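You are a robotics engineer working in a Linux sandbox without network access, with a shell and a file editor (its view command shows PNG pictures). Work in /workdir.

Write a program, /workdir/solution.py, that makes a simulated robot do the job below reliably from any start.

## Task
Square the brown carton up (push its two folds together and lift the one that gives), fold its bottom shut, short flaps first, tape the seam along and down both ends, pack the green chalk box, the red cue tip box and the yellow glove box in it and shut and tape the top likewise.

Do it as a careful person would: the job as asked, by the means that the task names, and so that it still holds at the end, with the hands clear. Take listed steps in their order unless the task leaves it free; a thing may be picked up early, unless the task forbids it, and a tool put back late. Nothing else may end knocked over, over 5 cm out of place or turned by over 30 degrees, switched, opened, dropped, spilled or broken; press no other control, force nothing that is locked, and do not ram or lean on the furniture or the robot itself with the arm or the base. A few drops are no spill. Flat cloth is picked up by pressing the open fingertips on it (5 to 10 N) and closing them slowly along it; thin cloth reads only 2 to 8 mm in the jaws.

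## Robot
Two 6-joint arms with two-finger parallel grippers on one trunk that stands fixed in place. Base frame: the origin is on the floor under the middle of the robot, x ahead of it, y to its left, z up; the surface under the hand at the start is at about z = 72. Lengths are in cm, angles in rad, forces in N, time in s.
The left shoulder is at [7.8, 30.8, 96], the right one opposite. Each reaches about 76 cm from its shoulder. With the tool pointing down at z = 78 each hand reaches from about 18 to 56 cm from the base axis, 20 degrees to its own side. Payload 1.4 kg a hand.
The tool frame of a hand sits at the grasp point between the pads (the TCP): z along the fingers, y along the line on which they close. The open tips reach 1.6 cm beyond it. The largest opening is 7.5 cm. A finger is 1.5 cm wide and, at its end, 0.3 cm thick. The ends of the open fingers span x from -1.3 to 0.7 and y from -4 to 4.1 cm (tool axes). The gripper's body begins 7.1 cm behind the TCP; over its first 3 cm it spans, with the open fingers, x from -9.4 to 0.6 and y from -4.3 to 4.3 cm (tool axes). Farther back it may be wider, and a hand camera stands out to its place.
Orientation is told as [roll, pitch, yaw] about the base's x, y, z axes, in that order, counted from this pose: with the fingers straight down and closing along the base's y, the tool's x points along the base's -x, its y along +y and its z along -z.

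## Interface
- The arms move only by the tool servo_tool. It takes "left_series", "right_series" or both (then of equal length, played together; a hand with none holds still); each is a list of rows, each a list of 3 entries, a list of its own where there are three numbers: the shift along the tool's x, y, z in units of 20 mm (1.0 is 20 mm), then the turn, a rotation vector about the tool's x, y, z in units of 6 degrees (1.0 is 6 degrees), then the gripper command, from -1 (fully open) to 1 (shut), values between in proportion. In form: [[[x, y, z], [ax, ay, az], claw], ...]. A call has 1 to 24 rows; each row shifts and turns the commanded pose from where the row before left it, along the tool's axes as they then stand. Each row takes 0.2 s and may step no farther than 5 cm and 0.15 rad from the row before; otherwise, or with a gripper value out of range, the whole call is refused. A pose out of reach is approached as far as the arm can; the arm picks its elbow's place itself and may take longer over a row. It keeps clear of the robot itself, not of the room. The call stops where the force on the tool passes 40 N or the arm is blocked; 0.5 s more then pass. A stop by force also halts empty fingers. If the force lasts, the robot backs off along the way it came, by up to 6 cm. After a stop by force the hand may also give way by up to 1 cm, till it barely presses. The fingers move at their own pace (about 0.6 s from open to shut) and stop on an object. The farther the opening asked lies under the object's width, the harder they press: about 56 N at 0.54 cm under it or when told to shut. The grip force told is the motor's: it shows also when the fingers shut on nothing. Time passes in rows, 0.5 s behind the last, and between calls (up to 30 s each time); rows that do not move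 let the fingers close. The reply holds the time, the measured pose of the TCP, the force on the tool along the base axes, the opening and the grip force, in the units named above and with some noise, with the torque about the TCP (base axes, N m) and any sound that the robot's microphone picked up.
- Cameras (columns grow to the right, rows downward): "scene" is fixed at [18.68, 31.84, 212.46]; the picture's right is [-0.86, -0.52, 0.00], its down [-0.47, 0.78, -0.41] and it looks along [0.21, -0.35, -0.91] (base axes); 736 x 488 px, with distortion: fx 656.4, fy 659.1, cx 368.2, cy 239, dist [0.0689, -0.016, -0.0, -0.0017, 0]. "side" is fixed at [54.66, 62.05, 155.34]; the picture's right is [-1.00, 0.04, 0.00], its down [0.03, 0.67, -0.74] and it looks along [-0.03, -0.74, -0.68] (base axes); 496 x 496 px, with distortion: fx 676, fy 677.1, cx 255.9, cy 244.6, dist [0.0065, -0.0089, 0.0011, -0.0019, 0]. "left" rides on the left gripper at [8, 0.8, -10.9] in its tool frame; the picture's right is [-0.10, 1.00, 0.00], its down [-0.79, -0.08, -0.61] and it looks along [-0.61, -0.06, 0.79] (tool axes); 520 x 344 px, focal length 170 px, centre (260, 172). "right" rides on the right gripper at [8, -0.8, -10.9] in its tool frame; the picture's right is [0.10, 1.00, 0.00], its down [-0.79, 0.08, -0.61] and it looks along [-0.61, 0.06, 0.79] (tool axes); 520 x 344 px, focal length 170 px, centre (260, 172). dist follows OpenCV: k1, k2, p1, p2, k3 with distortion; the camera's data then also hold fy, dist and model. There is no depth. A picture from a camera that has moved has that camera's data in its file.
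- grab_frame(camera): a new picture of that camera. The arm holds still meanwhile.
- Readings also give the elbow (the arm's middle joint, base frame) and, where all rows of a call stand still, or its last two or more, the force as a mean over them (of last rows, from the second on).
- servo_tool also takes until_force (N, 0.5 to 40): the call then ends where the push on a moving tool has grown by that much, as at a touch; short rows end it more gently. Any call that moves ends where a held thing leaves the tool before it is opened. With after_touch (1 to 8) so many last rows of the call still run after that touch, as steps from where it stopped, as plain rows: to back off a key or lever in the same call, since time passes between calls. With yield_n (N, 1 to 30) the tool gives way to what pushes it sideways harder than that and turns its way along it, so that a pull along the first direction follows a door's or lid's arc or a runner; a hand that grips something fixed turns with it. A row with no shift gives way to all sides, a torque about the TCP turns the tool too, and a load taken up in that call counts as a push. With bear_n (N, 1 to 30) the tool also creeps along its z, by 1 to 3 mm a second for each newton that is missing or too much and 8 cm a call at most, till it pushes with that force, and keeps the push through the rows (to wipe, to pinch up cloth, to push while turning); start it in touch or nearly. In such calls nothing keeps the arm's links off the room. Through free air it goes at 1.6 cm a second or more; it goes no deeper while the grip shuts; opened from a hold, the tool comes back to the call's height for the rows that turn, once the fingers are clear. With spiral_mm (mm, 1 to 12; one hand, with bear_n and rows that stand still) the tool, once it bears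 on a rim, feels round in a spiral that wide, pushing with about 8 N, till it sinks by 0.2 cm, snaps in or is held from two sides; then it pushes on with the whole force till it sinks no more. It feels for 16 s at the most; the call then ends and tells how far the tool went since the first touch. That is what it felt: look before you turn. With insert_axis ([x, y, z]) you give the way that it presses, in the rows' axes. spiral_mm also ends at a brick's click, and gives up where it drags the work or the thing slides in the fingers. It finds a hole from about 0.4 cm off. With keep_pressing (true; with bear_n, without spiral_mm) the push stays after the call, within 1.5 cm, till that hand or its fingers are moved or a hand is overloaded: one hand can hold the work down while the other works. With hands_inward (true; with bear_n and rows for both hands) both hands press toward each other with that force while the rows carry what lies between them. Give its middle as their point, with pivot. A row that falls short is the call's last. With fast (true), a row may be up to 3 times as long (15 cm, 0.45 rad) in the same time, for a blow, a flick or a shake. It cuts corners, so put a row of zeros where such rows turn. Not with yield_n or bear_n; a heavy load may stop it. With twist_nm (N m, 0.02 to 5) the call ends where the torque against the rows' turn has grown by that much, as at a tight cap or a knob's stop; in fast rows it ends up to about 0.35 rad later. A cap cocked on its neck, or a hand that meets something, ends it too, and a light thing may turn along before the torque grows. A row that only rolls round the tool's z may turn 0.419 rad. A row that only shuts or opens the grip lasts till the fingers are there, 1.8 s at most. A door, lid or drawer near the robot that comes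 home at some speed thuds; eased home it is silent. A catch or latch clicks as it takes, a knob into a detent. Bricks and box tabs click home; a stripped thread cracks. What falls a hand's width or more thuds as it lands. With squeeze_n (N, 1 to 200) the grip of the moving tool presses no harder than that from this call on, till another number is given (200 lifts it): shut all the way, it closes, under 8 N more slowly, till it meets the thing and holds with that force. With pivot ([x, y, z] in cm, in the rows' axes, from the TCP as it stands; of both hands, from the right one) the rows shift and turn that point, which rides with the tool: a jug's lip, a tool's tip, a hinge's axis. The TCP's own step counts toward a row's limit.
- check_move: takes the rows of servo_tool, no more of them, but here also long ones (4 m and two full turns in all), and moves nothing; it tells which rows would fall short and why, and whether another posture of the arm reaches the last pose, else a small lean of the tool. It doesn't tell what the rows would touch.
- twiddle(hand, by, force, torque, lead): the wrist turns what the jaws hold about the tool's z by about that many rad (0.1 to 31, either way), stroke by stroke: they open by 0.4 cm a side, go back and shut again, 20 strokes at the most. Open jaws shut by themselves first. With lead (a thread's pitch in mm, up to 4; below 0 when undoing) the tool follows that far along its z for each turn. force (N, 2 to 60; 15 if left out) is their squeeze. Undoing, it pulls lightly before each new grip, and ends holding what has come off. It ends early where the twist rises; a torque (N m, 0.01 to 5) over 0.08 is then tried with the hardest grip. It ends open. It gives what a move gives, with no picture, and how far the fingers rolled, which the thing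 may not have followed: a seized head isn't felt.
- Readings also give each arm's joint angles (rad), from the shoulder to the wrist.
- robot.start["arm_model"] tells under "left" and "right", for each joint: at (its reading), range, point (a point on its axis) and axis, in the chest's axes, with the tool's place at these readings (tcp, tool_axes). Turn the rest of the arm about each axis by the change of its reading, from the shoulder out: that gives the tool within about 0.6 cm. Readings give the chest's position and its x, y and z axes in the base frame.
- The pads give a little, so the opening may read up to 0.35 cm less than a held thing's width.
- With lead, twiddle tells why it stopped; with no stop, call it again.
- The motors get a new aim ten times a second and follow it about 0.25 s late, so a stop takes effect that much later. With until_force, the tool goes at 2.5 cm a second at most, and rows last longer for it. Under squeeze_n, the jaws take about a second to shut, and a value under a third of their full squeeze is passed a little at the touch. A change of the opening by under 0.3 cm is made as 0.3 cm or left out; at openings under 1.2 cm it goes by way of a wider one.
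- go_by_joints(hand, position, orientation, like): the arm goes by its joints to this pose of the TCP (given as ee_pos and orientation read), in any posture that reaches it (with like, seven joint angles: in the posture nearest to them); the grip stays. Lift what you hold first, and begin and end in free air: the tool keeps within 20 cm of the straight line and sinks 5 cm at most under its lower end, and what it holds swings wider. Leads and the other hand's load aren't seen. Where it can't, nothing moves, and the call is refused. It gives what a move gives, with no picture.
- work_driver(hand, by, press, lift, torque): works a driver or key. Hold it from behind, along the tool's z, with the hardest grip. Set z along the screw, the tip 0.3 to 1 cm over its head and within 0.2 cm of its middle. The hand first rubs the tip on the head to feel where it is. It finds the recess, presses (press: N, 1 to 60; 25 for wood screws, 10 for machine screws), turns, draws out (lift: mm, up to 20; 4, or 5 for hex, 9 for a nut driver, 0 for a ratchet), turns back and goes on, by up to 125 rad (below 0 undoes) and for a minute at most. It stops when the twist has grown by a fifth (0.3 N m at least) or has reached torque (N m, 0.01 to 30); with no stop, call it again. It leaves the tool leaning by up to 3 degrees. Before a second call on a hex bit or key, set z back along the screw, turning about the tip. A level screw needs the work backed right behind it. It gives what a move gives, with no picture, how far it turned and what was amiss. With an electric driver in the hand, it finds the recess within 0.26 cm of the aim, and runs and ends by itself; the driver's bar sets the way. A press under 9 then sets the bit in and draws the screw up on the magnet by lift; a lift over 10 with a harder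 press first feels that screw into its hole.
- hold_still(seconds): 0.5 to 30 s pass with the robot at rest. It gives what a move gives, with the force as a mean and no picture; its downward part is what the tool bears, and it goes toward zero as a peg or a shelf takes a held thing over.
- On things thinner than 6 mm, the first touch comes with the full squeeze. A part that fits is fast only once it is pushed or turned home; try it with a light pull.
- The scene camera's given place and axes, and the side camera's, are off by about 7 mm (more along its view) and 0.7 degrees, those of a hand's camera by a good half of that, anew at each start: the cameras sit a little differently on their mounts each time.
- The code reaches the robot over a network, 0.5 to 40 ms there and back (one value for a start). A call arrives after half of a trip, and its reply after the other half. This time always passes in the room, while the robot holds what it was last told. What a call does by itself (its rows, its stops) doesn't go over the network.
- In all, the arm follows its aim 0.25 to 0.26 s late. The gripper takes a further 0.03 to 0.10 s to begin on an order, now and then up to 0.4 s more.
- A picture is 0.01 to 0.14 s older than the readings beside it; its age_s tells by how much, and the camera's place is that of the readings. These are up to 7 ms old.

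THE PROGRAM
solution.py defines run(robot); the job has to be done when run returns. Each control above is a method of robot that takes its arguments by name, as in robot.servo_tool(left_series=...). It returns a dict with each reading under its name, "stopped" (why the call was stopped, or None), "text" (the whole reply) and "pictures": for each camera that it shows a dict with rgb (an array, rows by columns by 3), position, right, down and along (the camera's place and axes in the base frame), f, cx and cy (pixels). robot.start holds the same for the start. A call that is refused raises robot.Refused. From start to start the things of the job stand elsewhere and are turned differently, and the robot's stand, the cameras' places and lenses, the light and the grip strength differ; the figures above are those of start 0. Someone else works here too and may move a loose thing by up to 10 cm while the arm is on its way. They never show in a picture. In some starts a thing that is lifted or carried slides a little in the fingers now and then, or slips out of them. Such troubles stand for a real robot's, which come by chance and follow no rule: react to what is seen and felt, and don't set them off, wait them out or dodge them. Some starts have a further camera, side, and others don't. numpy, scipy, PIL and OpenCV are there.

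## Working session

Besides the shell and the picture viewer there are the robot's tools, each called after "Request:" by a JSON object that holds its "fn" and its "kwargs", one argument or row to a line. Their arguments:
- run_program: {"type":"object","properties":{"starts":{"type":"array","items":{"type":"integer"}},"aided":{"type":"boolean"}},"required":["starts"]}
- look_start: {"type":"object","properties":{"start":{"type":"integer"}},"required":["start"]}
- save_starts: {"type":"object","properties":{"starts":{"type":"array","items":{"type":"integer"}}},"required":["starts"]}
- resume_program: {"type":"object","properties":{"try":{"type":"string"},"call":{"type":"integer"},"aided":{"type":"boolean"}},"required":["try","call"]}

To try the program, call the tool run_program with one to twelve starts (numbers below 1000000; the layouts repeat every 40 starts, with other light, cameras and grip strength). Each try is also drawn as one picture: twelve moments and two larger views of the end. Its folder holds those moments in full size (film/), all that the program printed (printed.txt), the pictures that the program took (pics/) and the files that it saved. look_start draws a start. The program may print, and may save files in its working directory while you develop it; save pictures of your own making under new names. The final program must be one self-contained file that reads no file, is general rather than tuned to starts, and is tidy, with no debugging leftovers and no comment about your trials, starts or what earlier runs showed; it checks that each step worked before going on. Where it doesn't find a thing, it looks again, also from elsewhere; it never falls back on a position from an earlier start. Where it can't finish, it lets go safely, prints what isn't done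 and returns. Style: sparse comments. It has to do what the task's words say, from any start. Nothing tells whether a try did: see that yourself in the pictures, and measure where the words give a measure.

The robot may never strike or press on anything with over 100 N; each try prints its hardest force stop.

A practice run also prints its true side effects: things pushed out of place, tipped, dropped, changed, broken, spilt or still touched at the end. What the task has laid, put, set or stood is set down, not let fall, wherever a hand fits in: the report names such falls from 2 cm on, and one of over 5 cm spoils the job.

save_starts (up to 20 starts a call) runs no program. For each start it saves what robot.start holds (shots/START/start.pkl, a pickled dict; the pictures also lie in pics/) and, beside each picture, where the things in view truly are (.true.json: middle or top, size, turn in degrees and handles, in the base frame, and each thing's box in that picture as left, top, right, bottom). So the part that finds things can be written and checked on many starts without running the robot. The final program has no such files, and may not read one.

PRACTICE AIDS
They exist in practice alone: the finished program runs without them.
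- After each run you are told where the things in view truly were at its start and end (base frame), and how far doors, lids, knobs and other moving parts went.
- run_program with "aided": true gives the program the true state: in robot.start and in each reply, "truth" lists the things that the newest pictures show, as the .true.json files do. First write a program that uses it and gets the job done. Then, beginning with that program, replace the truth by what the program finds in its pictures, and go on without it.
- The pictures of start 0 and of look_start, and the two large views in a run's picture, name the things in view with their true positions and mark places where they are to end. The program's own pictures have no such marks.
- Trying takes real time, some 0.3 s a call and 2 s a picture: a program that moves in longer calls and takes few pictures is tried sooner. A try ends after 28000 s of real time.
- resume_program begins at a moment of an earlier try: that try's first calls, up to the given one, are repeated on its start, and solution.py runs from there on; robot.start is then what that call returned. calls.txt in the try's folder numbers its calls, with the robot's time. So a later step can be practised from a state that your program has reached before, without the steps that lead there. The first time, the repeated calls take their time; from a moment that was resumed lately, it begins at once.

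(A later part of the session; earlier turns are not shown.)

```bash
cd /workdir; sed -n 330,615p src/f_steps.py
```

```text
    The finger leans over the flap's edge and so bears down on it, since a level push would tip the carton."""
    h, (d, _), rest = HANDS[k - 2], carton.side(k), np.clip(carton.x[4 + k], -20, 60)
    R, S = cone(-Z, (0, 10, 20, 30, 40, 50)), cone(-Z, (15, 30, 45, 60, 75))
    wall = carton.side(k ^ 1)[1] - .4 * d - 1.5 * Z

    def at(R, back, angle, gap=.2):
        R = turn(np.cross(Z, d), back * np.clip((angle - 15) / 75, 0, 1)) @ R
        (point, face), along = carton.on_flap(k, angle, 5.3, gap), tilted(Z, -d, angle)
        less, out, more = (jut(R, face, along, span)[..., None] for span in (1, 2.2, 2.8))
        return Way(tcp(point + out * face, R), R, 0, -face - (more - less) / 1.8 * along)

    i, back = combinations(range(len(R)), (0, 20, 40))
    R, slope = R[i], -at(R, 0, 0).force[i, 2]
    push = rate(h, [Stage(*at(R, back, a, gap)[:2], blocks + carton.but(a, 4 + k).blocks())
                    for a, gap in ((rest, 3.5), (rest, 1.2), (60, 1.2), (90, 1.2))],
                R[:, 2, 2] + 1 + back / 80 + 10 * np.maximum(abs(slope - .85) - .25, 0))
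    backs = rate(OTHER[h], [Stage(tcp(wall - gap * d, S, d), S, blocks + carton.blocks()) for gap in (3.5, 1)], (S[:, 2, 2] + 1) / 2)
    i, j, spare = pair(push, backs, [(0, 0), (1, 1), (2, 1), (3, 1)])
    hand, S = partial(at, R[i], back[i]), S[j]
    stop = tcp(wall, S, d)

    def act(arms):
        arms.move(step=1.2, **{h: Way(hand(rest, .8).p), OTHER[h]: Way(stop)})
        carton.x[4 + k] = max(rest, 20)
        try:
            bend(arms, h, d, hand, rest)
        except Trouble:
            if carton.x[4 + (k ^ 1)] < 30:
                carton.x[4:6] = 75
            raise
        arms.wait(6)
        arms.move(step=1, **{h: [hand(a, gap)._replace(force=0 * Z) for a, gap in ((75, .2), (60, .2), (45, .2), (30, .2), (25, 2.5))]})
        arms.move(**{OTHER[h]: Way(stop - 3 * d)})
        return carton.but(50, 4 + k)

    return Plan(spare, {h: hand(rest, 3.5), OTHER[h]: Way(stop - 3.5 * d, S, 0)}, act)


# In the gun's axes: its weight's centre, balls round it, and the pose of the hand that holds it.
BALANCE = vec(-2.5, -1.2, 2)
GUN_BALLS = vec([10.4, -5.9, 2.9, 3.1], [6.2, -2.8, 2.9, 4], [-17.7, -2.6, 2.9, 2], [-12.7, -2.6, 2.9, 2],
                *(np.r_[2.9 * Z + 2.9 * heading(a), 3.6] for a in range(0, 360, 60)))
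HOLD = vec(-9, -2.6, 2.3), frame(tilted(-Z, X, 20), x=X)


def gun_load(hold):
    p, R = hold
    return Load(4.6, (BALANCE - p) @ R, np.c_[(GUN_BALLS[:, :3] - p) @ R, GUN_BALLS[:, 3]])


def taping(carton, blocks, hold=HOLD):
    """The left hand holds the flaps down while the gun goes up the far end, along the seam and down the near end."""
    u, v, top = carton.side(0)[0], carton.side(2)[0], carton.at + carton.top * Z
    roller, shut = (ROLLER - hold[0]) @ hold[1], blocks + carton.but([90] * 4, 4).blocks()

    def gun(along, up, pitch, forward=0, down=0):
        point, R = top + along * u + up * Z, frame(-v, x=tilted(-u, -Z, pitch)) @ hold[1]
        return Way(point - R @ roller, R, None, forward * u - down * Z, point)

    path = ((-15, 1, 84), (-14.5, -3.3, 84), (-12.5, 1.6, 84), (-5, 1.6, 78), (0, 1.6, 68), (4, 1.6, 60), (9, 1.6, 50),
            (13, 1, 46), (12.6, -3, 46), (12.6, -3, 64), (15.5, -3, 64))
    right = rate('right', [Stage(*gun(*at)[:2], blocks + [PLATE], 2, 0 * Z, gun_load(hold).balls) for at in path])
    twist, lean, flip = combinations(np.arange(-40, 41, 10), np.arange(-50, 51, 10), (1, -1))
    across = heading(bearing(v) + twist)
    A, B = frame(tilted(-Z, np.cross(across, Z), lean), y=flip[:, None] * across), cone(-Z, (25, 35, 45, 55))
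    a, b = tcp(top + 7 * u, A, -Z), tcp(top + 2 * u + 5.5 * v, B, -Z)
    both = rate('left', [Stage(a + 6.5 * Z, A, shut, 6), Stage(a + 1.2 * Z, A, shut, 6, -16 * Z)],
                abs(twist) / 50 + abs(lean) / 80, 150)
    beside = rate('left', [Stage(b + 3 * Z, B, shut), Stage(b + 1.2 * Z, B, shut, 0, -20 * Z)], B[:, 2, 2] + 1, 200)
    i, _, first = pair(both, right, [(0, 0), (0, 3)] + [(1, k) for k in range(4)])
    j, _, second = pair(beside, right, [(0, 3)] + [(1, k) for k in range(3, len(path))])
    A, a, B, b, slant = A[i], a[i], B[j], b[j], np.cos(twist[i] * DEG)
    wide = np.clip((17.3 - 15 * np.sin(carton.x[6:].min() * DEG)) / slant, 5, 7.5)

    def act(arms):
        def roll(*places):
            arms.move(step=.6, right=[gun(*at) for at in places])
            p, R = arms.pose('right')
            return (p + R @ roller - top) @ np.array([u, Z]).T

        arms.move(step=.7, left=[Way(a + 2 * Z), Way(a, None, 5 / slant, -4 * Z), Way(force=-16 * Z)])
        if arms.pose('left')[0][2] > a[2] + 1.5:
            raise Trouble('the long flaps do not go down')
        arms.heard.clear()
        wall = roll((-14.5, -3.3, 84), (-12.6, -3.3, 84), (-12.6, -3.3, 84, 4.5), (-12.6, -.8, 84, 4.5))[0]
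        for height in np.arange(0, 3.7, .4):
            along, up = roll((-12.6, height, 84, 4.5))
            if along > wall + 1.1:
                break
        level = roll((along + .5, up, 82, 0, 4), (along + .5, up, 82, 0, 7))[1]
        if level < -.3:
            raise Trouble('the roller has not come up onto the carton')
        level = np.clip(level, .8, 2.2)
        roll((-5, level, 78, 1, 7))
        arms.move(left=[Way(a + 3 * Z + v, force=0 * Z), Way(b + 2.5 * Z, B, 0)])
        arms.move(step=.6, left=[Way(b, force=-3 * Z), Way(force=-20 * Z)])
        roll((9, level, 50, 1, 7), (11, level, 46, 1, 5), (12.4, level, 46, 0, 3), (13.2, level - .6, 46, 0, 1),
             (13, level - 2, 46, 0, 1), (12.6, level - 2.2, 46, -4.5), (12.6, level - 4.6, 46, -4.5, 1))
        roll(*((12.7, level - 4.6, pitch, -4.5, 1) for pitch in (52, 58, 64)))
        roll((15.5, level - 4.6, 64))
        arms.move(left=[Way(b + 3 * Z + v, force=0 * Z), Way(b + 4 * Z + 5 * v)])
        return carton.but([89, 89], 6)

    return Plan(min(first, second), {'left': Way(a + 7 * Z, A, wide), 'right': gun(*path[0])}, act)


def taking(gun, blocks):
    R, P = gun.axes @ HOLD[1], gun.at + gun.axes @ HOLD[0]
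    options = rate('right', [Stage(P + 7 * Z, R, blocks, 4.5), Stage(P + .6 * Z, R, blocks, 4.5), Stage(P, R, blocks[1:], 4.5),
                             Stage(P + 9 * Z, R, blocks + [PLATE], 2, 0 * Z, gun_load(HOLD).balls)])

    def act(arms):
        arms.move(step=1.5, right=Way(P + 1.5 * Z))
        arms.move(step=.5, right=Way(P))
        arms.grip('right', 0)
        if not 1.2 < arms.width('right') < 2.6:
            raise Trouble('the fingers have not closed on the handle')
        arms.load['right'] = gun_load(HOLD)
        arms.move(step=1, right=Way(P + 9 * Z))

    return lone(options, {'right': Way(P + 7 * Z, R, 4.5)}, act)


def set_down(arms, h, way, opening):
    """Lower what a hand holds from just above its place, let it go and rise."""
    arms.move(step=1.5, **{h: Way(way.p + 1.5 * Z, way.R)})
    arms.move(step=.4, **{h: Way(way.p - .3 * Z)})
    arms.load[h] = EMPTY
    arms.move(rows=2, **{h: Way()})
    arms.grip(h, opening)
    arms.move(**{h: Way(way.p + 8 * Z)})


def press_and_drag(arms, h, p, shift):
    arms.move(step=1, **{h: Way(p + .8 * Z)})
    arms.move(step=.4, **{h: Way(p, force=-9 * Z)})
    if arms.pose(h)[0][2] < p[2] - 1.5:
        raise Trouble('the fingertip has missed what it was to press on')
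    arms.move(step=.9, **{h: [Way(force=-9 * Z + 5 * unit(shift)), Way(p + shift)]})
    arms.move(**{h: [Way(force=-6 * Z), Way(p + shift + .7 * Z, force=0 * Z), Way(p + shift + 3 * Z)]})


def astray(gun, poses, goal, blocks):
    """The cost of a way on which the gun meets things or does not come to the goal."""
    spare = np.min([distance(gun.outline(x), blocks[1:]).min(1) for x in poses], 0)
    return (norm(gun.middle(poses[-1]) - gun.middle(goal), axis=1) / 2 + ((poses[-1][:, 2] - goal[2]) / 20) ** 2
            + 30 * np.maximum(min(.5, distance(gun.outline(), blocks[1:]).min() - .1) - spare, 0))


def nudging(gun, goal, blocks):
    """Two fingertips press on the roll and drag the gun toward a pose."""
    way, out, lean, share, turned = combinations(np.arange(0, 360, 22.5), (0, 3.3, -3.3), (-40, -20, 0, 20, 40),
                                                 (1, .85, .7, .5, .25), (1, .6, .2))
    R = frame(tilted(-Z, heading(way), lean), x=heading(way))
    press = tcp(out[:, None] * heading(way) + 5.4 * Z, R, -Z)
    poses = [gun.x + u * np.c_[share, share, turned] * (goal - gun.x) for u in np.linspace(0, 1, 5)]
    Q = [turn(Z, x[:, 2] - gun.x[2]) for x in poses]
    P, R = [x * [1, 1, 0] + TABLE * Z + apply(q, press) for x, q in zip(poses, Q)], [q @ R for q in Q]
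    options = rate('right', [Stage(P[0] + 3 * Z, R[0], blocks + gun.blocks(), 6)]
                   + [Stage(P[k], R[k], blocks, 6, -8 * Z) for k in (0, 2, 4)],
                   astray(gun, poses, goal, blocks) + abs(out) / 3 + abs(lean) / 40, 1)
    ways = [Way(p[options.index[0]], r[options.index[0]]) for p, r in zip(P, R)]

    def act(arms):
        arms.move(step=1, right=Way(ways[0].p + Z))
        arms.move(step=.4, right=ways[0]._replace(force=-8 * Z))
        arms.move(step=.8, swing=.06, right=[b._replace(force=-8 * Z + 3 * (b.p - a.p) / max(norm(b.p - a.p), 1))
                                             for a, b in zip(ways, ways[1:])])
        arms.move(right=[Way(force=-5 * Z), Way(ways[-1].p + Z, force=0 * Z), Way(ways[-1].p + 3 * Z)])
        return gun.but(poses[-1][options.index[0]])

    return lone(options, {'right': Way(ways[0].p + 3 * Z, ways[0].R, 6)}, act)


def hauling(gun, goal, blocks):
    """Where the roll is out of reach, a fingertip presses on the roller's end; the gun trails it and turns as it must."""
    R, start, arm = cone(-Z, (0, 20, 35), 12), gun.at + gun.axes @ ROLLER + 2.6 * Z, gun.axes @ (ROLLER - BALANCE) * [1, 1, 0]
    way, far, i = combinations(np.arange(0, 360, 22.5), (3, 5, 8), range(len(R)))
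    R, shift = R[i], far[:, None] * heading(way)
    yaw = gun.x[2] + np.cross(arm, shift)[:, 2] / (arm @ arm + 49) / DEG
    poses, P = np.c_[(start + shift - spin(2, yaw * DEG) @ ROLLER)[:, :2], yaw], tcp(start, R, -Z)
    under = np.maximum(3 - (abs(poses[:, :2] - PLATE[0, :2]) - PLATE[1:3].sum(0)[:2]).max(1), 0) * (goal[0] > gun.x[0] + 4)
    cost = astray(gun, [poses], goal, blocks) + 2 * under + 2 * R[:, 2, 2] + 4
    options = rate('right', [Stage(P + 2.5 * Z, R, blocks), Stage(P + Z, R, blocks + gun.blocks(), 0, -8 * Z),
                             Stage(P + shift, R, blocks, 0, -8 * Z)], cost, 1)
    i = options.index[0]

    def act(arms):
        press_and_drag(arms, 'right', P[i], shift[i])
        return gun.but(poses[i])

    return lone(options, {'right': Way(P[i] + 2.5 * Z, R[i], 0)}, act)


def turning_over(carton, blocks):
    """Two fingertips lift the carton by its long walls, off its middle, so that it swings over between them."""
    u, v = carton.side(0)[0], carton.side(2)[0]
    pivot, options, found = carton.at + 8.7 * Z - 2 * u, {}, {}
    swing = [block(pivot + 6 * Z, 17 * u, 7.8 * v, 22 * Z)]
    for h in HANDS:
        out = -SIDE[h] * v
        R = cone(-out, (30, 40, 50, 60))
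        P = tcp(pivot + 7.8 * out, R, -out)
        options[h] = rate(h, [Stage(P + gap * out + along * u + up * Z, R, blocks + swing, 0, -force * out) for gap, along, up, force
                              in ((3, 0, 0, 0), (1, 0, 0, 7), (1, -2, 12.8, 7), (1, 4, .5, 7))], 1 + R[..., 2] @ out, 100)
        found[h] = R, P, out
    *picks, spare = pair(options['left'], options['right'], [(k, k) for k in range(4)])
    found = {h: (found[h][0][i], found[h][1][i], found[h][2]) for h, i in zip(HANDS, picks)}

    def at(along, up, force=0, gap=0):
        return {h: Way(P + along * u + up * Z + gap * out, R, 0, -force * out) for h, (R, P, out) in found.items()}

    def act(arms):
        arms.move(step=1, **at(0, 0, 0, .5))
        for place_and_force in ((0, 0, 7), (0, 9, 7), (0, 9, 6), (-2, 12.8, 6)):
            arms.move(step=.6, **at(*place_and_force))
        arms.wait(2)
        for along, up in ((0, 8.3), (4, 4.3), (4, .5), (3, .3)):
            arms.move(step=.5, **at(along, up, 6))
        arms.move(step=.7, **at(3, .3, 0, 3))
        return Standing([*(carton.at - u)[:2], carton.x[2], 0, 0, 0, 0, 0], True)

    return Plan(spare, at(0, 0, 0, 3), act)


# ---------------------------------------------------------------- the boxes

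def sliding(box, goal, blocks):
    """A fingertip presses on a box and drags it; it presses behind the middle lest the box tip over."""
    shift, plans = vec(*goal[:2], TABLE) - box.at, []
    pull, R = unit(shift), cone(-Z, (0, 20, 35, 50, 60, 70), 12)
    P = tcp(box.at + box.height * Z - 1.3 * box.axes[:, 1] * np.clip(2 * pull @ box.axes[:, 1], -1, 1), R, -Z)
    for h in HANDS:
        options = rate(h, [Stage(P + 2.5 * Z, R, blocks), Stage(P + Z, R, blocks + box.blocks(), 0, -9 * Z)]
                       + [Stage(P + u * shift, R, blocks, 0, -9 * Z + 5 * pull) for u in (.5, 1)], 2 * R[:, 2, 2] + 2, 1)
        i = options.index[0]

        def act(arms, h=h, p=P[i]):
            press_and_drag(arms, h, p, shift)
            return box.but(goal[:2])

        plans.append(lone(options, {h: Way(P[i] + 2.5 * Z, R[i], 0)}, act))
    return better(plans)


# How far from the middle line and how high each box is to lie: two side by side, and the third across them.
SLOTS = {'green': (3.1, .8), 'red': (-3.1, .8), 'yellow': (0, 3.8)}


def packing(carton, box, blocks, hands=HANDS):
    """Gives the plan for picking a box up; its action gives the ways into the carton."""
    u, v, (aside, floor), plans = carton.side(0)[0], carton.side(2)[0], SLOTS[box.paint], []
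    choices = (((-40, -30, -20, -10, 0, 10), (-2.5, 0, 2.5), (-2.4, -1.2, 0, 1.2, 2.4), (0, .5, 1)) if aside
               else ((-5, 0, 10), (2.9, 3.5), (0,), (0, 1)))
    flip, way, lean, offset, along, slant = combinations((1, -1), (1, -1), *choices)
    a, b = flip[:, None] * box.axes[:, 0], way[:, None] * (u if aside else v)
    down = tilted(-Z, np.sign(aside) * v, 10 if aside else 0)
    G, R = frame(tilted(-Z, a, lean), x=a), frame(tilted(down, b, lean), x=b)
    grasp = box.at + (box.height - .2) * Z + offset[:, None] * a
    centre = apply(np.swapaxes(G, 1, 2), box.at + box.height / 2 * Z - grasp)
    slot = carton.at + aside * v + along[:, None] * u + (floor + box.height / 2 + (.9 if aside else .5)) * Z + .3 * b * (not aside)
    rise = down / down[2] - (slant * np.tan(lean * DEG))[:, None] * b
    heights = np.linspace(0, 19 - floor, 6)
    P = [slot + k * rise - apply(R, centre) for k in heights]
    corners = np.stack([slot + k * rise + end * box.size[0] / 2 * b for k in heights[:-1] for end in (1, -1)], 1)
    cost = (abs(lean) / 30 + abs(offset) / 8 + abs(along) / 5
            + 30 * np.maximum((1 if aside else .4) - distance(corners, carton.blocks()[:8]).min(1), 0))
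    walls = blocks + carton.blocks()[:8]
    for h in hands:
        options = rate(h, [Stage(grasp + up * Z, G, walls, 7.5) for up in (5, 0)]
                       + [Stage(p, R, walls, box.size[1]) for p in P], cost, 1)
        i = options.index[0]
        length = np.linspace(-1, 1, 3)[:, None] * (box.size[0] / 2 - 2) * (a[i] @ G[i])
        load = Load(1.5, centre[i], np.c_[centre[i] + length, [3.1] * 3])

        def act(arms, h=h, i=i, load=load):
            arms.move(step=1.2, **{h: Way(grasp[i])})
            arms.grip(h, 0, 15)
            if not 2.3 < arms.width(h) < 6.3:
                raise Trouble(f'the fingers have not closed on the {box.name}')
            arms.load[h] = load
            arms.move(step=1.5, **{h: Way(grasp[i] + 6 * Z)})
            return h, Way(grasp[i], G[i]), [Way(p[i], R[i]) for p in P[::-1]], slot[i], bearing(b[i])

        plans.append(lone(options, {h: Way(grasp[i] + 5 * Z, G[i], 7.5)}, act))
    return better(plans)
```

```bash
cd /workdir; cat src/h_job.py
```

```text
# ---------------------------------------------------------------- the job

def cheapest(poses, cost, check, tries=25, enough=.9):
    """The cheapest pose for which check gives room enough; each that fails makes those like it dearer."""
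    scaled, dear, best = poses * np.resize([1, 1, .2], poses.shape[1]), cost.copy(), (-np.inf, None)
    for _ in range(tries):
        i = dear.argmin()
        if dear[i] > 1e5:
            break
        spare = check(poses[i])
        best = max(best, (5 * min(spare, enough) - cost[i] / 10, poses[i]), key=lambda entry: entry[0])
        if spare >= enough:
            break
        dear += min(2 + 3 * (enough - spare), 10) * np.exp(-((scaled - scaled[i]) ** 2).sum(1) / 18)
        dear[i] = np.inf
    if best[1] is None:
        raise Trouble('there is no room on the table')
    return best[1]


def least(plans, enough=0):
    """The least room in a row of plans; those after one that has too little are not made."""
    spare = 3
    for plan in plans:
        spare = min(spare, plan().room)
        if spare < enough:
            break
    return spare


def unless(allowed):
    return np.where(allowed, 0, 1e6)


class Job:
    def __init__(self, robot):
        self.arms = Arms(robot)
        self.bench = Bench(self.arms)
        self.work = self.home = None

    # ------------------------------------------------------------ doing a step

    def get_ready(self, plan, thing):
        arms, bench, hands = self.arms, self.bench, list(plan.ready)
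        hulls = {h: hull(chain(h, joints(h, way.p, way.R)[0]), way.opening or 0, arms.load[h].balls) for h, way in plan.ready.items()}
        hands.sort(key=lambda h: -apart(hulls[h], arms.hull(OTHER[h])))
        first, sweep = hands[0], np.vstack([plan.sweep, hulls[hands[0]]])
        if apart(sweep, arms.hull(OTHER[first])) < 4.5:
            bench.watch(OTHER[first], thing, sweep)
        for h in hands:
            arms.travel(h, plan.ready[h], bench.blocks())

    def perform(self, thing, planner):
        """Plan a step, go to its start, make sure that the thing still lies there, and act."""
        off = np.inf
        for _ in range(4):
            plan = planner()
            if plan.room < -1.2:
                raise Trouble('the arms have no room for it')
            self.get_ready(plan, thing)
            if off > 2:
                off = self.bench.glance(thing)
                if off is None:
                    before = thing.but([])
                    self.bench.look(thing)
                    off = max(before.gap(thing.x), 1)
                if off > .6:
                    continue
            return plan.act(self.arms)
        raise Trouble(f'the {thing.name} does not stay in place')

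    def step(self, thing, planner, doubt=1.5):
        """Do a step on a thing and look at what has come of it."""
        expected = self.perform(thing, planner)
        if expected is not None:
            thing.x = expected.x
        self.bench.look(thing, doubt)

    def until(self, done, act, thing, tries=3):
        """Act till it is done; after trouble, let go and look again."""
        why = 'it does not get there'
        for _ in range(tries):
            if done():
                return
            try:
                act()
            except Trouble as trouble:
                why = str(trouble)
                print('Trouble:', why)
                self.arms.let_go()
                self.bench.look(thing(), 3)
        if not done():
            raise Trouble(why)

    def carton_until(self, done, planner, tries=3, doubt=1.5):
        bench = self.bench
        self.until(lambda: done(bench.carton), lambda: self.step(
            bench.carton, lambda: planner(bench.carton, bench.blocks(bench.carton)), doubt), lambda: bench.carton, tries)

    def replace_carton(self, carton):
        self.bench.loose[self.bench.loose.index(self.bench.carton)] = self.bench.carton = carton

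    # ------------------------------------------------------------ choosing places

    def grid(self, back, along, turns):
        """Poses given by their distances from the table's edges."""
        back, along, turns = combinations(back, along, turns)
        return np.c_[(self.bench.corner + np.c_[back, along] @ self.bench.inward)[:, :2], turns]

    def loose_boxes(self):
        return [box for box in self.bench.boxes if not box.floor]

    def crowding(self, points):
        """The cost of the boxes that would have to give way to the points."""
        deep = np.array([np.maximum(1.2 - distance(points, box.blocks()).min(-1), 0) for box in self.loose_boxes()])
        return (12 * (deep > .4) + 3 * deep).sum(0)

    def blocking(self, zone):
        return [box for box in self.loose_boxes() if distance(zone, box.blocks()).min() < .8]

    def box_places(self, box, blocks):
        """Places to which a box can slide without meeting anything."""
        poses = self.grid(np.arange(4, 38, 2), np.arange(4, 56, 2), [box.x[2]])
        poses = poses[(box.gap(poses) > 1.5) & (box.gap(poses) < 36) & (self.bench.inside(box.outline(poses)).min((1, 2)) > 1)]
        swept = np.concatenate([box.outline(box.x + u * (poses - box.x)) for u in np.linspace(.1, 1, 10)], 1)
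        return poses[distance(swept, blocks[1:]).min(1) > min(.4, distance(box.outline(), blocks[1:]).min() - .2)]

    def parking(self, box, zone, blocks):
        """A place for a box that is clear of the zone and within reach, or None."""
        def clear(points):
            return distance((points - (poses * [1, 1, 0] + TABLE * Z)[:, None]) @ box.axes, box.parts()).min(1)

        poses = self.box_places(box, blocks)
        if len(poses):
            reach = np.min([norm(poses[:, :2] - BASE[h][:2], axis=1) for h in HANDS], 0)
            cost = (box.gap(poses) / 2 + np.maximum(reach - 48, 0) / 3 + np.maximum(32 - poses[:, 0], 0) + np.maximum(3 - clear(zone), 0)
                    + 4 * np.maximum(3 - clear(Standing(np.zeros(8)).outline(self.work)), 0) + unless((reach < 66) & (clear(zone) > 1.6)))
            if cost.min() < 1e5:
                goal = cheapest(poses, cost, lambda x: sliding(box, x, blocks).room, 6)
                return goal if sliding(box, goal, blocks).room > 0 else None

    def clearing(self, zone):
        """The slides that take the boxes out of the zone, or None."""
        for order in itertools.permutations(self.blocking(zone)):
            slides = []
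            for i, box in enumerate(order):
                goal = self.parking(box, zone, self.bench.blocks(*order[:i + 1]) + [
                    grown(b, .6) for other, x in slides for b in other.but(x).blocks()])
                if goal is None:
                    break
                slides.append((box, goal))
            else:
                return slides

    def squaring_zone(self, x):
        """Points that the flat carton passes on its way to x, and where the left fingers need room there."""
        carton = self.bench.carton
        fingers = vec([-13.5, 0, 1], [-15, -2, 1], [-15, 2, 1], [-17, -1, 1], [-13.5, -4, 1], [-13.5, 4, 1], [1, -15, 1])
        return np.concatenate([carton.outline(carton.x[:3] + u * (x - carton.x[:3])) for u in (.33, .66, 1)]
                              + [place(x * [1, 1, 0] + TABLE * Z, spin(2, x[..., 2] * DEG), fingers)], -2)

    def room_to_square(self, carton, blocks):
        return least([lambda: squaring(carton, blocks), lambda: overfolding(carton.but(30, 3), blocks),
                      lambda: standing_up(carton.but(88, 3), self.work, blocks, self.bench.safe)])

    def squaring_place(self):
        bench, carton, boxes = self.bench, self.bench.carton, self.loose_boxes()
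        dx, dy, turned = combinations(np.arange(-14, 17, 2), np.arange(-16, 19, 2), np.arange(-18, 73, 6))
        poses = carton.x[:3] + np.c_[dx, dy, turned]
        at, e = poses * [1, 1, 0] + TABLE * Z, heading(poses[:, 2])
        feet = np.stack([at - 14 * e, at + 29 * e, at - 12 * np.cross(Z, e)], 1)
        poses = poses[(feet[:, 1, 0] > 18.5) & (bench.inside(feet).min((1, 2)) > 1) & (abs(poses[:, 2] + 118) < 26)]
        zone, others = self.squaring_zone(poses), bench.blocks(carton, *boxes)[1:]
        behind = poses * [1, 1, 0] + (TABLE + 1) * Z + 32 * heading(poses[:, 2])
        gap, spare = carton.gap(poses), min(1, distance(carton.outline(), others).min() - .1)
        cost = (gap / 3 + 3 * (gap > 0) + self.crowding(zone) + np.maximum(abs(poses[:, 2] + 115) - 12, 0) / 3
                + np.maximum(bench.inside(poses * [1, 1, 0])[:, 0] - 20, 0) + np.maximum(5 - distance(behind, others), 0)
                + np.maximum(3 - distance(carton.outline(poses), others).min(1), 0) + unless(distance(zone, others).min(1) > spare))

        def check(x):
            zone = self.squaring_zone(x)
            blocks = bench.blocks(carton, *self.blocking(zone))
            spare = self.room_to_square(carton.but(x), blocks)
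            if spare > 0 and carton.gap(x):
                spare = min(spare, dragging(carton, x, blocks).room)
            return min(spare, -1) if spare > 0 and self.clearing(zone) is None else spare

        return cheapest(poses, cost, check, 40)

    def room_to_close(self, carton, blocks, enough=0):
        """The least room in folding and taping the carton where it stands."""
        plain = carton.but([0, 0, 0, 0, 0], 3)
        shorts, longs = plain.but([92, 92], 4), plain.but([92, 92, 50, 50], 4)
        return least([lambda: taping(longs, blocks), lambda: folding_shorts(plain, blocks),
                      lambda: folding_long(shorts, 2, blocks), lambda: folding_long(shorts.but(50, 6), 3, blocks)]
                     + [lambda: turning_over(longs, blocks)] * (not carton.upright), enough)

    def working_place(self):
        """Where the carton can be shut and taped either way up; the arms do it best on a line across the table."""
        bench, carton = self.bench, Standing(np.zeros(8))
        poses = self.grid(np.arange(10, 21, 1.5), np.arange(14, 46, 1.5), np.arange(125, 161, 5))
        far, left = poses[:, :2] @ heading(-45)[:2], poses[:, :2] @ heading(45)[:2]
        cost = (abs(left - np.interp(far, [24, 29, 34, 40], [26, 21, 18, 16])) / 2 + self.crowding(carton.outline(poses))
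                + abs(poses[:, 2] - np.interp(far, [24, 34, 44], [152, 140, 135])) / 5
                + abs(bench.inside(poses * [1, 1, 0])[:, 0] - 13.5) / 2 + unless(bench.safe(carton.outline(poses)) > 1))

        def check(x):
            spare = self.room_to_close(Standing([*x, 0, 0, 0, 0, 0], True), bench.fixed)
            return spare if spare < 0 else min(spare, self.room_to_close(carton.but(x), bench.fixed))

        return cheapest(poses, cost, check, 20, 1.2)

    def gun_place(self):
        """The nearest place from which the gun can be picked up and where it is out of the way."""
        bench, gun = self.bench, self.bench.gun
        dx, dy, turned = combinations(np.arange(-4, 23, 2), np.arange(-16, 13, 2), np.arange(-90, 11, 10))
        poses = gun.x + np.c_[dx, dy, turned]
        grasp = poses[:, 0] + (spin(2, poses[:, 2] * DEG) @ HOLD[0])[:, 0]
        poses = poses[(grasp > 18) & (grasp < 36)]
        blocks, working = bench.blocks(gun), Standing([*self.work, 0, 0, 0, 0, 0]).blocks()
        spare = min(1.5, distance(gun.outline(), blocks[1:]).min() - .1)
        swept = np.concatenate([gun.outline(gun.x + u * (poses - gun.x)) for u in (.33, .66, 1)], 1)
        cost = (gun.gap(poses) / 2 + unless(distance(swept, blocks[1:]).min(1) > spare) + unless(bench.safe(swept) > 0)
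                + 2 * np.maximum(6 - distance(gun.outline(poses), working).min(1), 0))
        return cheapest(poses, cost, lambda x: taking(gun.but(x), blocks + working).room, 80, 1.3)

    # ------------------------------------------------------------ the steps

    def slide(self, box, goal):
        goal = box.x + (goal - box.x) * min(1, 18 / norm(goal[:2] - box.x[:2]))
        self.step(box, lambda: sliding(box, goal, self.bench.blocks(box)), 2)

    def clear(self, zone):
        """Slide the boxes out of the zone, as far as there are places for them."""
        moving = [self.bench.carton]

        def act():
            moving[0], goal = self.clearing(zone)[0]
            self.slide(moving[0], goal)

        self.until(lambda: not self.clearing(zone), act, lambda: moving[0], 6)

    def square(self):
        bench, carton, heights = self.bench, self.bench.carton, itertools.cycle((0, .2, -.2, .1))

        def act():
            if self.room_to_square(carton, bench.blocks(carton)) < .3:
                goal = self.squaring_place()
                self.clear(self.squaring_zone(goal))
                if carton.gap(goal) > 2:
                    return self.step(carton, lambda: dragging(carton, goal, bench.blocks(carton)))
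            higher = next(heights)
            self.step(carton, lambda: squaring(carton, bench.blocks(carton), higher))

        self.until(lambda: carton.x[3] > 14, act, lambda: carton, 16)
        self.carton_until(lambda carton: carton.x[3] > 76, overfolding)

    def shift(self, goal, good):
        """Drag the standing carton toward the goal till it stands well."""
        bench = self.bench
        if not good(bench.carton):
            self.clear(bench.carton.outline(goal))
        self.carton_until(good, lambda carton, blocks: shifting(carton, goal, blocks, bench.safe), 5)

    def workable(self, carton, spare=.6):
        bench = self.bench
        if abs(carton.x[3]) > 6 or bench.safe(carton.outline()) < -1:
            return False
        return carton.gap(self.work) < 2 or self.room_to_close(carton, bench.blocks(carton), spare) > spare

    def stand_up(self):
        bench = self.bench
        self.clear(Standing(np.zeros(8)).outline(self.work))

        def act():
            carton = bench.carton
            self.replace_carton(self.perform(carton, lambda: standing_up(carton, self.work, bench.blocks(carton), bench.safe)))
            bench.carton.x[2] = self.work[2] + wrap(bench.carton.x[2] - self.work[2], 180)
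            bench.look(bench.carton, 2)

        self.until(lambda: isinstance(bench.carton, Standing), act, lambda: bench.carton)
        self.shift(self.work, self.workable)

    def move_gun(self, goal, good, tries=7):
        gun = self.bench.gun

        def act():
            pose = goal()
            self.step(gun, lambda: better(way(gun, pose, self.bench.blocks(gun)) for way in (nudging, hauling)), 2)

        self.until(good, act, lambda: gun, tries)

    def fold(self):
        bench, carton = self.bench, self.bench.carton

        def act():
            k = 2 if carton.x[6] < 36 else 3
            if carton.x[6:].min() < 25:
                self.shift(self.work, lambda carton: self.workable(carton, .1))
            if carton.x[4:6].min() < 85:
                return self.step(carton, lambda: folding_shorts(carton, bench.blocks(carton)))
            self.step(carton, lambda: folding_long(carton, k, bench.blocks(carton)))

        self.until(lambda: carton.x[4:6].min() > 85 and carton.x[6:].min() > 36, act, lambda: carton, 8)

    def put_gun_down(self):
        arms, bench = self.arms, self.bench
        way = Way(bench.gun.at + bench.gun.axes @ HOLD[0], bench.gun.axes @ HOLD[1])
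        arms.travel('right', way._replace(p=way.p + 9 * Z), bench.blocks())
        set_down(arms, 'right', way, 5)
        bench.loose.append(bench.gun)

    def tape(self):
        arms, bench, gun = self.arms, self.bench, self.bench.gun
        bench.look(gun)
        self.move_gun(self.gun_place, lambda: taking(gun, bench.blocks(gun)).room > .4)
        self.until(lambda: arms.load['right'].weight, lambda: self.perform(gun, lambda: taking(gun, bench.blocks(gun))), lambda: gun)
        bench.loose.remove(gun)
        self.carton_until(lambda carton: carton.x[6:].min() > 78, taping, 2)
        self.put_gun_down()

    def turn_over(self):
        bench = self.bench

        def act():
            self.replace_carton(self.perform(bench.carton, lambda: turning_over(bench.carton, bench.blocks(bench.carton))))
            bench.look(bench.carton, 2)

        self.until(lambda: bench.carton.upright, act, lambda: bench.carton)

    def packing_places(self, box):
        """Where the carton and a box have to be for one hand to take the box and lower it in."""
        bench, carton = self.bench, self.bench.carton
        stands = np.vstack([carton.x[:3], self.grid((12, 15), np.arange(16, 60, 3), [carton.x[2]])])
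        others = bench.blocks(carton, *self.loose_boxes())[1:]
        fine = (distance(carton.outline(stands), others).min(1) > 2) & (self.crowding(carton.outline(stands)) == 0)
        stands = np.vstack([stands[0], stands[1:][fine[1:]]])
        spots = np.vstack([box.x, self.box_places(box, bench.blocks(carton, box))])
        i, j = combinations(range(len(stands)), range(len(spots)))
        paths = np.linspace(box.at + Z, spots * [1, 1, 0] + (TABLE + 1) * Z, 8, axis=1)
        clear = np.array([distance(paths, carton.but(x).blocks()[:4]) for x in stands])
        reach = 52 if SLOTS[box.paint][0] else 46
        far = np.min([np.maximum(norm(stands[i, :2] - BASE[h][:2], axis=1) - reach + 2, 0)
                      + np.maximum(norm(spots[j, :2] - BASE[h][:2], axis=1) - reach, 0) * np.where(j, 2, .4) for h in HANDS], 0)
        cost = (6 * (i > 0) + carton.gap(stands)[i] / 4 + 4 * (j > 0) + box.gap(spots)[j] / 6 + far
                + (j > 0) * (unless(clear.min(2).ravel() > 4.5) + np.maximum(9 - clear[..., -1].ravel(), 0)))
        blocks = bench.blocks(carton, box)
        found = cheapest(np.c_[stands[i], spots[j]], cost, lambda x: packing(carton.but(x[:3]), box.but(x[3:]), blocks).room, 40, .6)
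        return found[:3], found[3:]

    def lower_in(self, box, h, back, ways, slot, turned):
        arms, bench, width = self.arms, self.bench, self.arms.width(h)
        bench.loose.remove(box)
        try:
            arms.travel(h, ways[0], bench.blocks())
            arms.move(step=1.2, **{h: ways[1:-1]})
            arms.move(step=.7, **{h: ways[-1]})
        finally:
            bench.loose.append(box)
        arms.load[h] = EMPTY
        arms.grip(h, width + .9)
        arms.move(step=1.5, **{h: ways[-2::-1]})
        box.x, box.floor = vec(*slot[:2], turned), SLOTS[box.paint][1]

    def pack(self, box):
        bench = self.bench

        def planner():
            return packing(bench.carton, box, bench.blocks(bench.carton, box))

        def act():
            if planner().room > .3:
                return self.lower_in(box, *self.perform(box, planner))
            stand, spot = self.packing_places(box)
            self.shift(stand, lambda carton: carton.gap(stand) < 2.5)
            if box.gap(spot) > 1:
                self.slide(box, spot)

        bench.look(box)
        self.until(lambda: box.floor, act, lambda: box, 8)
        bench.loose.remove(box)

    def put_gun_back(self):
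        """Under the plate it can hardly be turned, so it is lined up in front of that first."""
        gun, home = self.bench.gun, self.home.x
        before = vec(max(home[0], 20), *home[1:])
        self.bench.look(gun)
        with suppress(Trouble):
            self.move_gun(lambda: home if gun.gap(before) < 3.5 or gun.x[0] < 18 else before, lambda: gun.near(home, 2.5, 13), 3)
        self.move_gun(lambda: home, lambda: gun.near(home, 4.2, 22), 4)

    def begin(self):
        self.bench.survey()
        self.home, self.work = self.bench.gun.but([]), self.working_place()

    def rest(self):
        for h in HANDS:
            self.arms.travel(h, TOUR[h][-1], self.bench.blocks())

    def steps(self):
        return [('finding the things', self.begin), ('squaring the carton up', self.square), ('standing it up', self.stand_up),
                ('folding its bottom shut', self.fold), ('taping its bottom', self.tape), ('turning it over', self.turn_over),
                *((f'packing the {box.name}', lambda box=box: self.pack(box)) for box in self.bench.boxes),
                ('folding its top shut', self.fold), ('taping its top', self.tape),
                ('putting the tape gun back', self.put_gun_back), ('drawing the hands back', self.rest)]


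def run(robot):
    job = Job(robot)
    steps = job.steps()
    for i, (name, step) in enumerate(steps):
        try:
            step()
        except Trouble as trouble:
            print(f'Stopped while {name}: {trouble}. Not done:', '; '.join(name for name, _ in steps[i:]))
            job.arms.let_go()
            return
    print('The carton is packed and taped.')
```

```bash
cd /workdir; cat src/a_geo.py
```

```text
"""Square up a flat carton, tape its bottom, pack three boxes in it and tape its top."""
import copy
import itertools
import re
from collections import namedtuple
from contextlib import suppress
from functools import partial

import cv2
import numpy as np
from numpy.linalg import norm
from scipy.optimize import minimize
from scipy.sparse import coo_matrix
from scipy.sparse.csgraph import connected_components, dijkstra
from scipy.spatial.transform import Rotation

DEG = np.pi / 180
X, Y, Z = np.eye(3)
TABLE = 72.0
HANDS = ('left', 'right')
OTHER = {'left': 'right', 'right': 'left'}


class Trouble(Exception):
    """A step has not worked."""


# ---------------------------------------------------------------- geometry

def vec(*values):
    return np.array(values, float)


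def unit(v):
    return v / norm(v, axis=-1, keepdims=True)


def wrap(angle, period=360):
    return (angle + period / 2) % period - period / 2


def heading(degrees):
    return tilted(X, Y, degrees)


def bearing(v):
    return np.arctan2(v[..., 1], v[..., 0]) / DEG


def spin(axis, angle):
    i, j = (axis + 1) % 3, (axis + 2) % 3
    M = np.zeros(np.shape(angle) + (3, 3))
    M[..., axis, axis] = 1
    M[..., i, i] = M[..., j, j] = np.cos(angle)
    M[..., j, i] = np.sin(angle)
    M[..., i, j] = -np.sin(angle)
    return M


def turn(axis, degrees):
    return Rotation.from_rotvec(axis * np.asarray(degrees)[..., None] * DEG).as_matrix()


def apply(R, v):
    return (R @ v[..., None])[..., 0]


def tilted(start, toward, degrees):
    angle = np.asarray(degrees)[..., None] * DEG
    return np.cos(angle) * start + np.sin(angle) * toward


def combinations(*choices):
    return [column.ravel() for column in np.meshgrid(*choices, indexing='ij')]


def rotvec(R):
    return Rotation.from_matrix(R).as_rotvec()


def frame(z, x=None, y=None):
    z = unit(z)
    y = unit(np.cross(z, np.cross(y, z) if x is None else x))
    return np.stack(np.broadcast_arrays(np.cross(y, z), y, z), -1)


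def cone(axis, leans, rolls=16):
    """Tool orientations whose z leans from the axis by the given angles, in all directions and rolls."""
    base, found = frame(axis, x=vec(1, .01, .02)), []
    for lean in leans:
        for way in np.linspace(0, 360, max(1, round(24 * np.sin(lean * DEG))), endpoint=False):
            found.append(base @ turn(heading(way), lean) @ spin(2, np.arange(rolls) * 2 * np.pi / rolls))
    return np.concatenate(found)


def near(R, most):
    """Orientations within so many degrees of R, and what share of that each is off."""
    grid = np.transpose(combinations(*[np.linspace(-1, 1, 9)] * 3))
    grid = grid[norm(grid, axis=1) <= 1]
    return R @ turn(grid, most), norm(grid, axis=1)


def place(P, R, points):
    return P[..., None, :] + points @ np.swapaxes(R, -1, -2)


def block(middle, a, b, c):
    """A box given by its middle and three half edges."""
    return np.array([middle, a, b, c], float)


def grown(b, margin):
    return np.vstack([b[0], b[1:] + margin * unit(b[1:])])


SIGNS = np.array([[1, i, j, k] for i in (-1, 1) for j in (-1, 1) for k in (-1, 1)], float)


def distance(points, blocks):
    """From each point to the nearest block; below zero inside one."""
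    flat = points.reshape(-1, 3).T.astype(np.float32)
    best = np.full(flat.shape[1], 99, np.float32)
    for b in np.asarray(blocks, np.float32):
        half = norm(b[1:], axis=1, keepdims=True)
        d = abs(b[1:] / half @ (flat - b[0][:, None])) - half
        best = np.minimum(best, np.sqrt((np.maximum(d, 0) ** 2).sum(0)) + np.minimum(d.max(0), 0))
    return best.reshape(points.shape[:-1])


# ---------------------------------------------------------------- the arms' model

SIDE = {'left': -1, 'right': 1}
BASE = {h: vec(6, -30 * SIDE[h], 96) for h in HANDS}
LOW = vec(-1.6, -1.536, .035, -1.536, .035, -2.059)
HIGH = vec(1.35, 2.059, 3.054, 1.536, 3.107, 2.059)
# Set by the calibration: true less read joint angles, and how far each arm's base lies from its place.
OFFSET = {h: np.zeros(6) for h in HANDS}
SHIFT = {h: np.zeros(3) for h in HANDS}
STIFFNESS = vec(80, 80, 80, 10, 10, 10)
FRICTION = vec(.42, .9, .65, .7, .6, .6) * DEG
FRICTION_LOADED = vec(.4, 1., 1.2, 1.3, 1.2, 1.3) * DEG
UPPER, FORE, WRIST, TOOL = 26.4, vec(24.5, 0, 6), 7.4, vec(4.4, 0, 16.63)
AHEAD = spin(1, np.pi / 2)
TIP = vec(-.1, 0, 1.6)
PLATE = block(vec(-5.3, 0, 82.6), 20 * X, 42 * Y, 2.3 * Z)
TRUNK = [PLATE] + [block(BASE[h] - 5.6 * Z, 3.3 * X, 3.3 * Y, 10 * Z) for h in HANDS]
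TOP = block(vec(0, 0, TABLE - 50), 300 * X, 300 * Y, 50 * Z)

# Balls (x, y, z, radius) round the robot's parts.
HAND_BALLS = vec([0, 0, 0, 1.2], [-1.5, 0, -3.5, 2.5], [-2, 2, -8, 2.6], [-2, -2, -8, 2.6], [-7, 2, -8, 2.6],
                 [-7, -2, -8, 2.6], [-4.4, 0, -12.5, 3.2], [8, 0, -10.9, 2.6], [4, 0, -10, 2.6])
JAW_BALLS = vec([-.4, 0, .3, 1], [-.3, 1.6, -5.6, 1], [-8.4, 1.4, -6, 1.2])
FORE_BALLS = vec([0, 0, 0, 5.5], [3.5, 0, 3.5, 4.6], [10, 0, 5.5, 4.6], [15, 0, 6.5, 4], [19.5, 0, 7, 4],
                 [24.5, 0, 6, 5.5])
WRIST_BALLS = vec([3.7, 0, 4.4, 3.9], [7.7, 0, 6.8, 3.7], [7, 0, -.3, 3.4])
UPPER_BALLS = vec([0, 0, -8, 4], [0, 0, -15, 4])
GUARD_FINGER = vec([-.4, 0, .3, 0], [-.3, .5, -2.7, 0], [-.3, 1.6, -5.6, 0], [-4.8, 1.6, -5.5, 0], [-8.4, 1.4, -6, 0])
GUARD_BODY = vec([-7.9, 3.1, -7.8, 0], [-.7, 2.9, -7.2, 0], [-3.6, 3, -8.1, 0], [8.9, .9, -12.3, 0], [3, .7, -12.6, 0],
                 [-4.4, 0, -16.63, 2.2])
BODY_BALLS = vec(*([x, y, -8.6, 1.6] for x in (-7.9, -4.4, -.9) for y in (-2.8, 0, 2.8)), [-4.4, 0, -12.5, 3.3],
                 [8, .6, -11.2, 1.8], [8, -.6, -11.2, 1.8], [5.3, 0, -11.2, 1], [2.6, 0, -11.2, 1])
FINGER_BALLS = vec([.3, .15, 1.3, .3], [-.7, .15, 1.3, .3], [.2, .3, -.4, .4], [0, .45, -2.2, .55], [0, .55, -4, .65],
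                   [0, .65, -5.8, .75], [-1.9, .3, 0, .4], [-3.2, .4, -1.4, .5], [-4.5, .45, -2.7, .55],
                   [-6.5, .55, -3.6, .65], [-8.7, .6, -4.6, .7], [-8.7, .65, -6.3, .75])
NOTHING = np.zeros((0, 4))

Chain = namedtuple('Chain', 'P R turret upper fore wrist shoulder elbow bend cuff')


def chain(h, Q):
    g, q = SIDE[h], np.moveaxis(Q, -1, 0)
    turret, pitch = spin(2, g * q[0]), q[1] + q[2] - np.pi / 2
    upper, fore, wrist = (turret @ spin(1, a) for a in (q[1], pitch, pitch + q[3]))
    shoulder = BASE[h] + SHIFT[h] + 2 * turret[..., 0]
    elbow = shoulder + UPPER * upper[..., 2]
    bend = elbow + fore @ FORE
    cuff = bend + WRIST * wrist[..., 0]
    R = wrist @ spin(2, -g * (q[4] - np.pi / 2)) @ spin(0, g * q[5]) @ AHEAD
    return Chain(cuff + R @ TOOL, R, turret, upper, fore, wrist, shoulder, elbow, bend, cuff)


def slack(h, Q):
    return np.minimum(Q - OFFSET[h] - LOW, HIGH - Q + OFFSET[h]).min(-1)


def limited(h, Q, margin=0):
    return np.clip(Q, LOW + OFFSET[h] + margin, HIGH + OFFSET[h] - margin)


def joints(h, P, R):
    """Inverse kinematics: the joint angles, and the margin (rad) to their limits and to full stretch."""
    g, fore = SIDE[h], norm(FORE)
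    W = P - R @ TOOL - BASE[h] - SHIFT[h]
    swing = np.arctan2(W[..., 1], W[..., 0])
    N = spin(2, -swing) @ R @ AHEAD.T
    yaw, roll = np.arcsin(np.clip(N[..., 1, 0], -1, 1)), np.arctan2(-N[..., 1, 2], N[..., 1, 1])
    pitch = (np.arctan2(-N[..., 2, 0], N[..., 0, 0]) + 2) % (2 * np.pi) - 2
    r, z = np.hypot(W[..., 0], W[..., 1]) - 2 - WRIST * np.cos(pitch), W[..., 2] + WRIST * np.sin(pitch)
    span = np.hypot(r, z)
    knee = np.arccos(np.clip((span ** 2 - UPPER ** 2 - fore ** 2) / (2 * UPPER * fore), -1, 1))
    lift = np.arctan2(r, z) - np.arctan2(fore * np.sin(knee), UPPER + fore * np.cos(knee))
    knee = knee + np.arctan2(FORE[2], FORE[0])
    Q = np.stack([g * swing, lift, knee, pitch - lift - knee + np.pi / 2, np.pi / 2 - g * yaw, g * roll], -1)
    return Q, np.minimum(slack(h, Q), (UPPER + fore - span) / 8)


def spring(h, c, force, moment=0):
    """How far the soft joints must be led ahead for the tool to exert a force and a moment about the TCP."""
    y = c.turret[..., 1]
    axes = np.stack([SIDE[h] * c.turret[..., 2], y, y, y, -SIDE[h] * c.wrist[..., 2], SIDE[h] * c.R[..., 2]], -2)
    arms = c.P[..., None, :] - np.stack([BASE[h] + 0 * c.P, c.shoulder, c.elbow, c.bend, c.cuff, c.cuff], -2)
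    torques = np.cross(arms / 100, force[..., None, :]) + (moment + 0 * force)[..., None, :]
    return (axes * torques).sum(-1) / STIFFNESS


def balls(P, R, local):
    centres = place(P, R, local[:, :3])
    return np.concatenate([centres, np.broadcast_to(local[:, 3:], centres.shape[:-1] + (1,))], -1)


def links(c):
    return np.concatenate([balls(c.elbow, c.fore, FORE_BALLS), balls(c.bend, c.wrist, WRIST_BALLS),
                           balls(c.elbow, c.upper, UPPER_BALLS)], -2)


def hull(c, opening=0, held=NOTHING):
    jaw = JAW_BALLS + [0, opening / 2, 0, 0]
    return np.concatenate([balls(c.P, c.R, np.vstack([HAND_BALLS, jaw, jaw * [1, -1, 1, 1], held])), links(c)], -2)


def skin(c, opening, held=NOTHING):
    finger = FINGER_BALLS + [0, opening / 2, 0, 0]
    return balls(c.P, c.R, np.vstack([finger, finger * [1, -1, 1, 1], BODY_BALLS, held]))


def room(B, blocks):
    return (distance(B[..., :3], blocks) - B[..., 3]).min(-1)


def apart(A, B):
    gaps = norm(A[..., :, None, :3] - B[..., None, :, :3], axis=-1) - A[..., :, None, 3] - B[..., None, :, 3]
    return gaps.min((-1, -2))


def guard(h, Q, opening):
    """The room left before the robot, going by its readings, refuses to come nearer to its own trunk."""
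    c, half = chain(h, Q - OFFSET[h]), np.vstack([GUARD_FINGER + [0, opening / 2, 0, 0], GUARD_BODY])
    hand = balls(c.P - SHIFT[h], c.R, np.vstack([half, half[:-1] * [1, -1, 1, 1]]))
    return np.minimum(room(hand, TRUNK), distance(c.bend - SHIFT[h], [PLATE]) - 3.3) - 3.6


def tcp(point, R, push=None):
    """The TCP that puts the fingertips at a point; with a push, the corner of them that leads."""
    if push is None:
        return point - R @ TIP
    lead = np.clip(4 * apply(np.swapaxes(R, -1, -2), unit(push)), -1, 1) * [.75, .3, 0]
    return point - apply(R, lead + TIP)


TIP_EDGES = np.array([[x, y * (.3 + .15 * up), 1.6 - up] for up in np.arange(0, 4, .15) for x in (.6, -.9 - up) for y in (1, -1)])


def jut(R, face, along, span):
    """How far shut fingers stand out from their tips toward a sheet that ends so far beyond these."""
    points = (TIP_EDGES - TIP) @ np.swapaxes(R, -1, -2)
    return np.where(points @ along < span, -points @ face, 0).max(-1)


def nose(R, push, below):
    """Where shut fingertips meet the edge of a low thing: from the TCP, over their lowest corner, and how vague that is."""
    points = TIP_EDGES @ np.swapaxes(R, -1, -2)
    height = points[..., 2] - points[..., 2].min(-1, keepdims=True)
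    weight = np.exp(points @ push / .025) * (height < below)
    weight /= weight.sum(-1, keepdims=True)
    mean = (weight * height).sum(-1)
    return (weight[..., None] * points).sum(-2), mean, np.sqrt((weight * (height - mean[..., None]) ** 2).sum(-1))


Stage = namedtuple('Stage', 'P R blocks opening force held', defaults=(0, 0 * Z, NOTHING))
Options = namedtuple('Options', 'index room cost hulls')


def worth(spare):
    return np.minimum(spare, 2.5) + 30 * np.minimum(spare - .3, 0)


def rate(h, stages, cost=0, keep=60):
    """Rank candidate hand poses (the first axis of each stage) by cost and by the least room they leave."""
    n = max(len(s.P) if s.P.ndim > 1 else 1 for s in stages)
    found = [joints(h, np.broadcast_to(s.P, (n, 3)), np.broadcast_to(s.R, (n, 3, 3))) for s in stages]
    index, cost = np.arange(n), cost + np.zeros(n)
    spare = np.minimum(3, 10 * np.min([margin for _, margin in found], 0))

    def prune(most):
        order = np.argsort(cost[index] - worth(spare))[:most]
        order = order[spare[order] > min(0, spare[order].max() - .5)]
        return index[order], spare[order]

    led = []
    index, spare = prune(n)
    for s, (Q, _) in zip(stages, found):
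        led.append(Q.copy())
        if s.force.any():
            led[-1][index] += spring(h, chain(h, Q[index]), s.force)
            spare = np.minimum(spare, np.minimum(10 * slack(h, led[-1][index]), guard(h, led[-1][index], s.opening)) + .5)
        spare = np.minimum(spare, guard(h, Q[index], s.opening))
    for s, (Q, _) in zip(stages, found):
        index, spare = prune(1500)
        c = chain(h, Q[index])
        spare = np.minimum(spare, np.minimum(room(links(c), s.blocks), 3 * room(skin(c, s.opening, s.held), s.blocks)))
    index, spare = prune(keep)
    return Options(index, spare, cost[index], [hull(chain(h, Q[index]), s.opening, s.held) for s, Q in zip(stages, led)])


def pair(first, second, together):
    """The best two options and their room, given which of their stages happen together."""
    gap = np.min([apart(first.hulls[i][:, None], second.hulls[j][None]) for i, j in together], 0)
    a, b = first.room[:, None], second.room[None]
    spare = np.minimum(gap - 1, np.minimum(a, b))
    value = worth(spare) + .1 * (a + b) + .03 * np.minimum(gap, 8) - first.cost[:, None] - second.cost
    i, j = np.unravel_index(value.argmax(), value.shape)
    return first.index[i], second.index[j], spare[i, j]
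```

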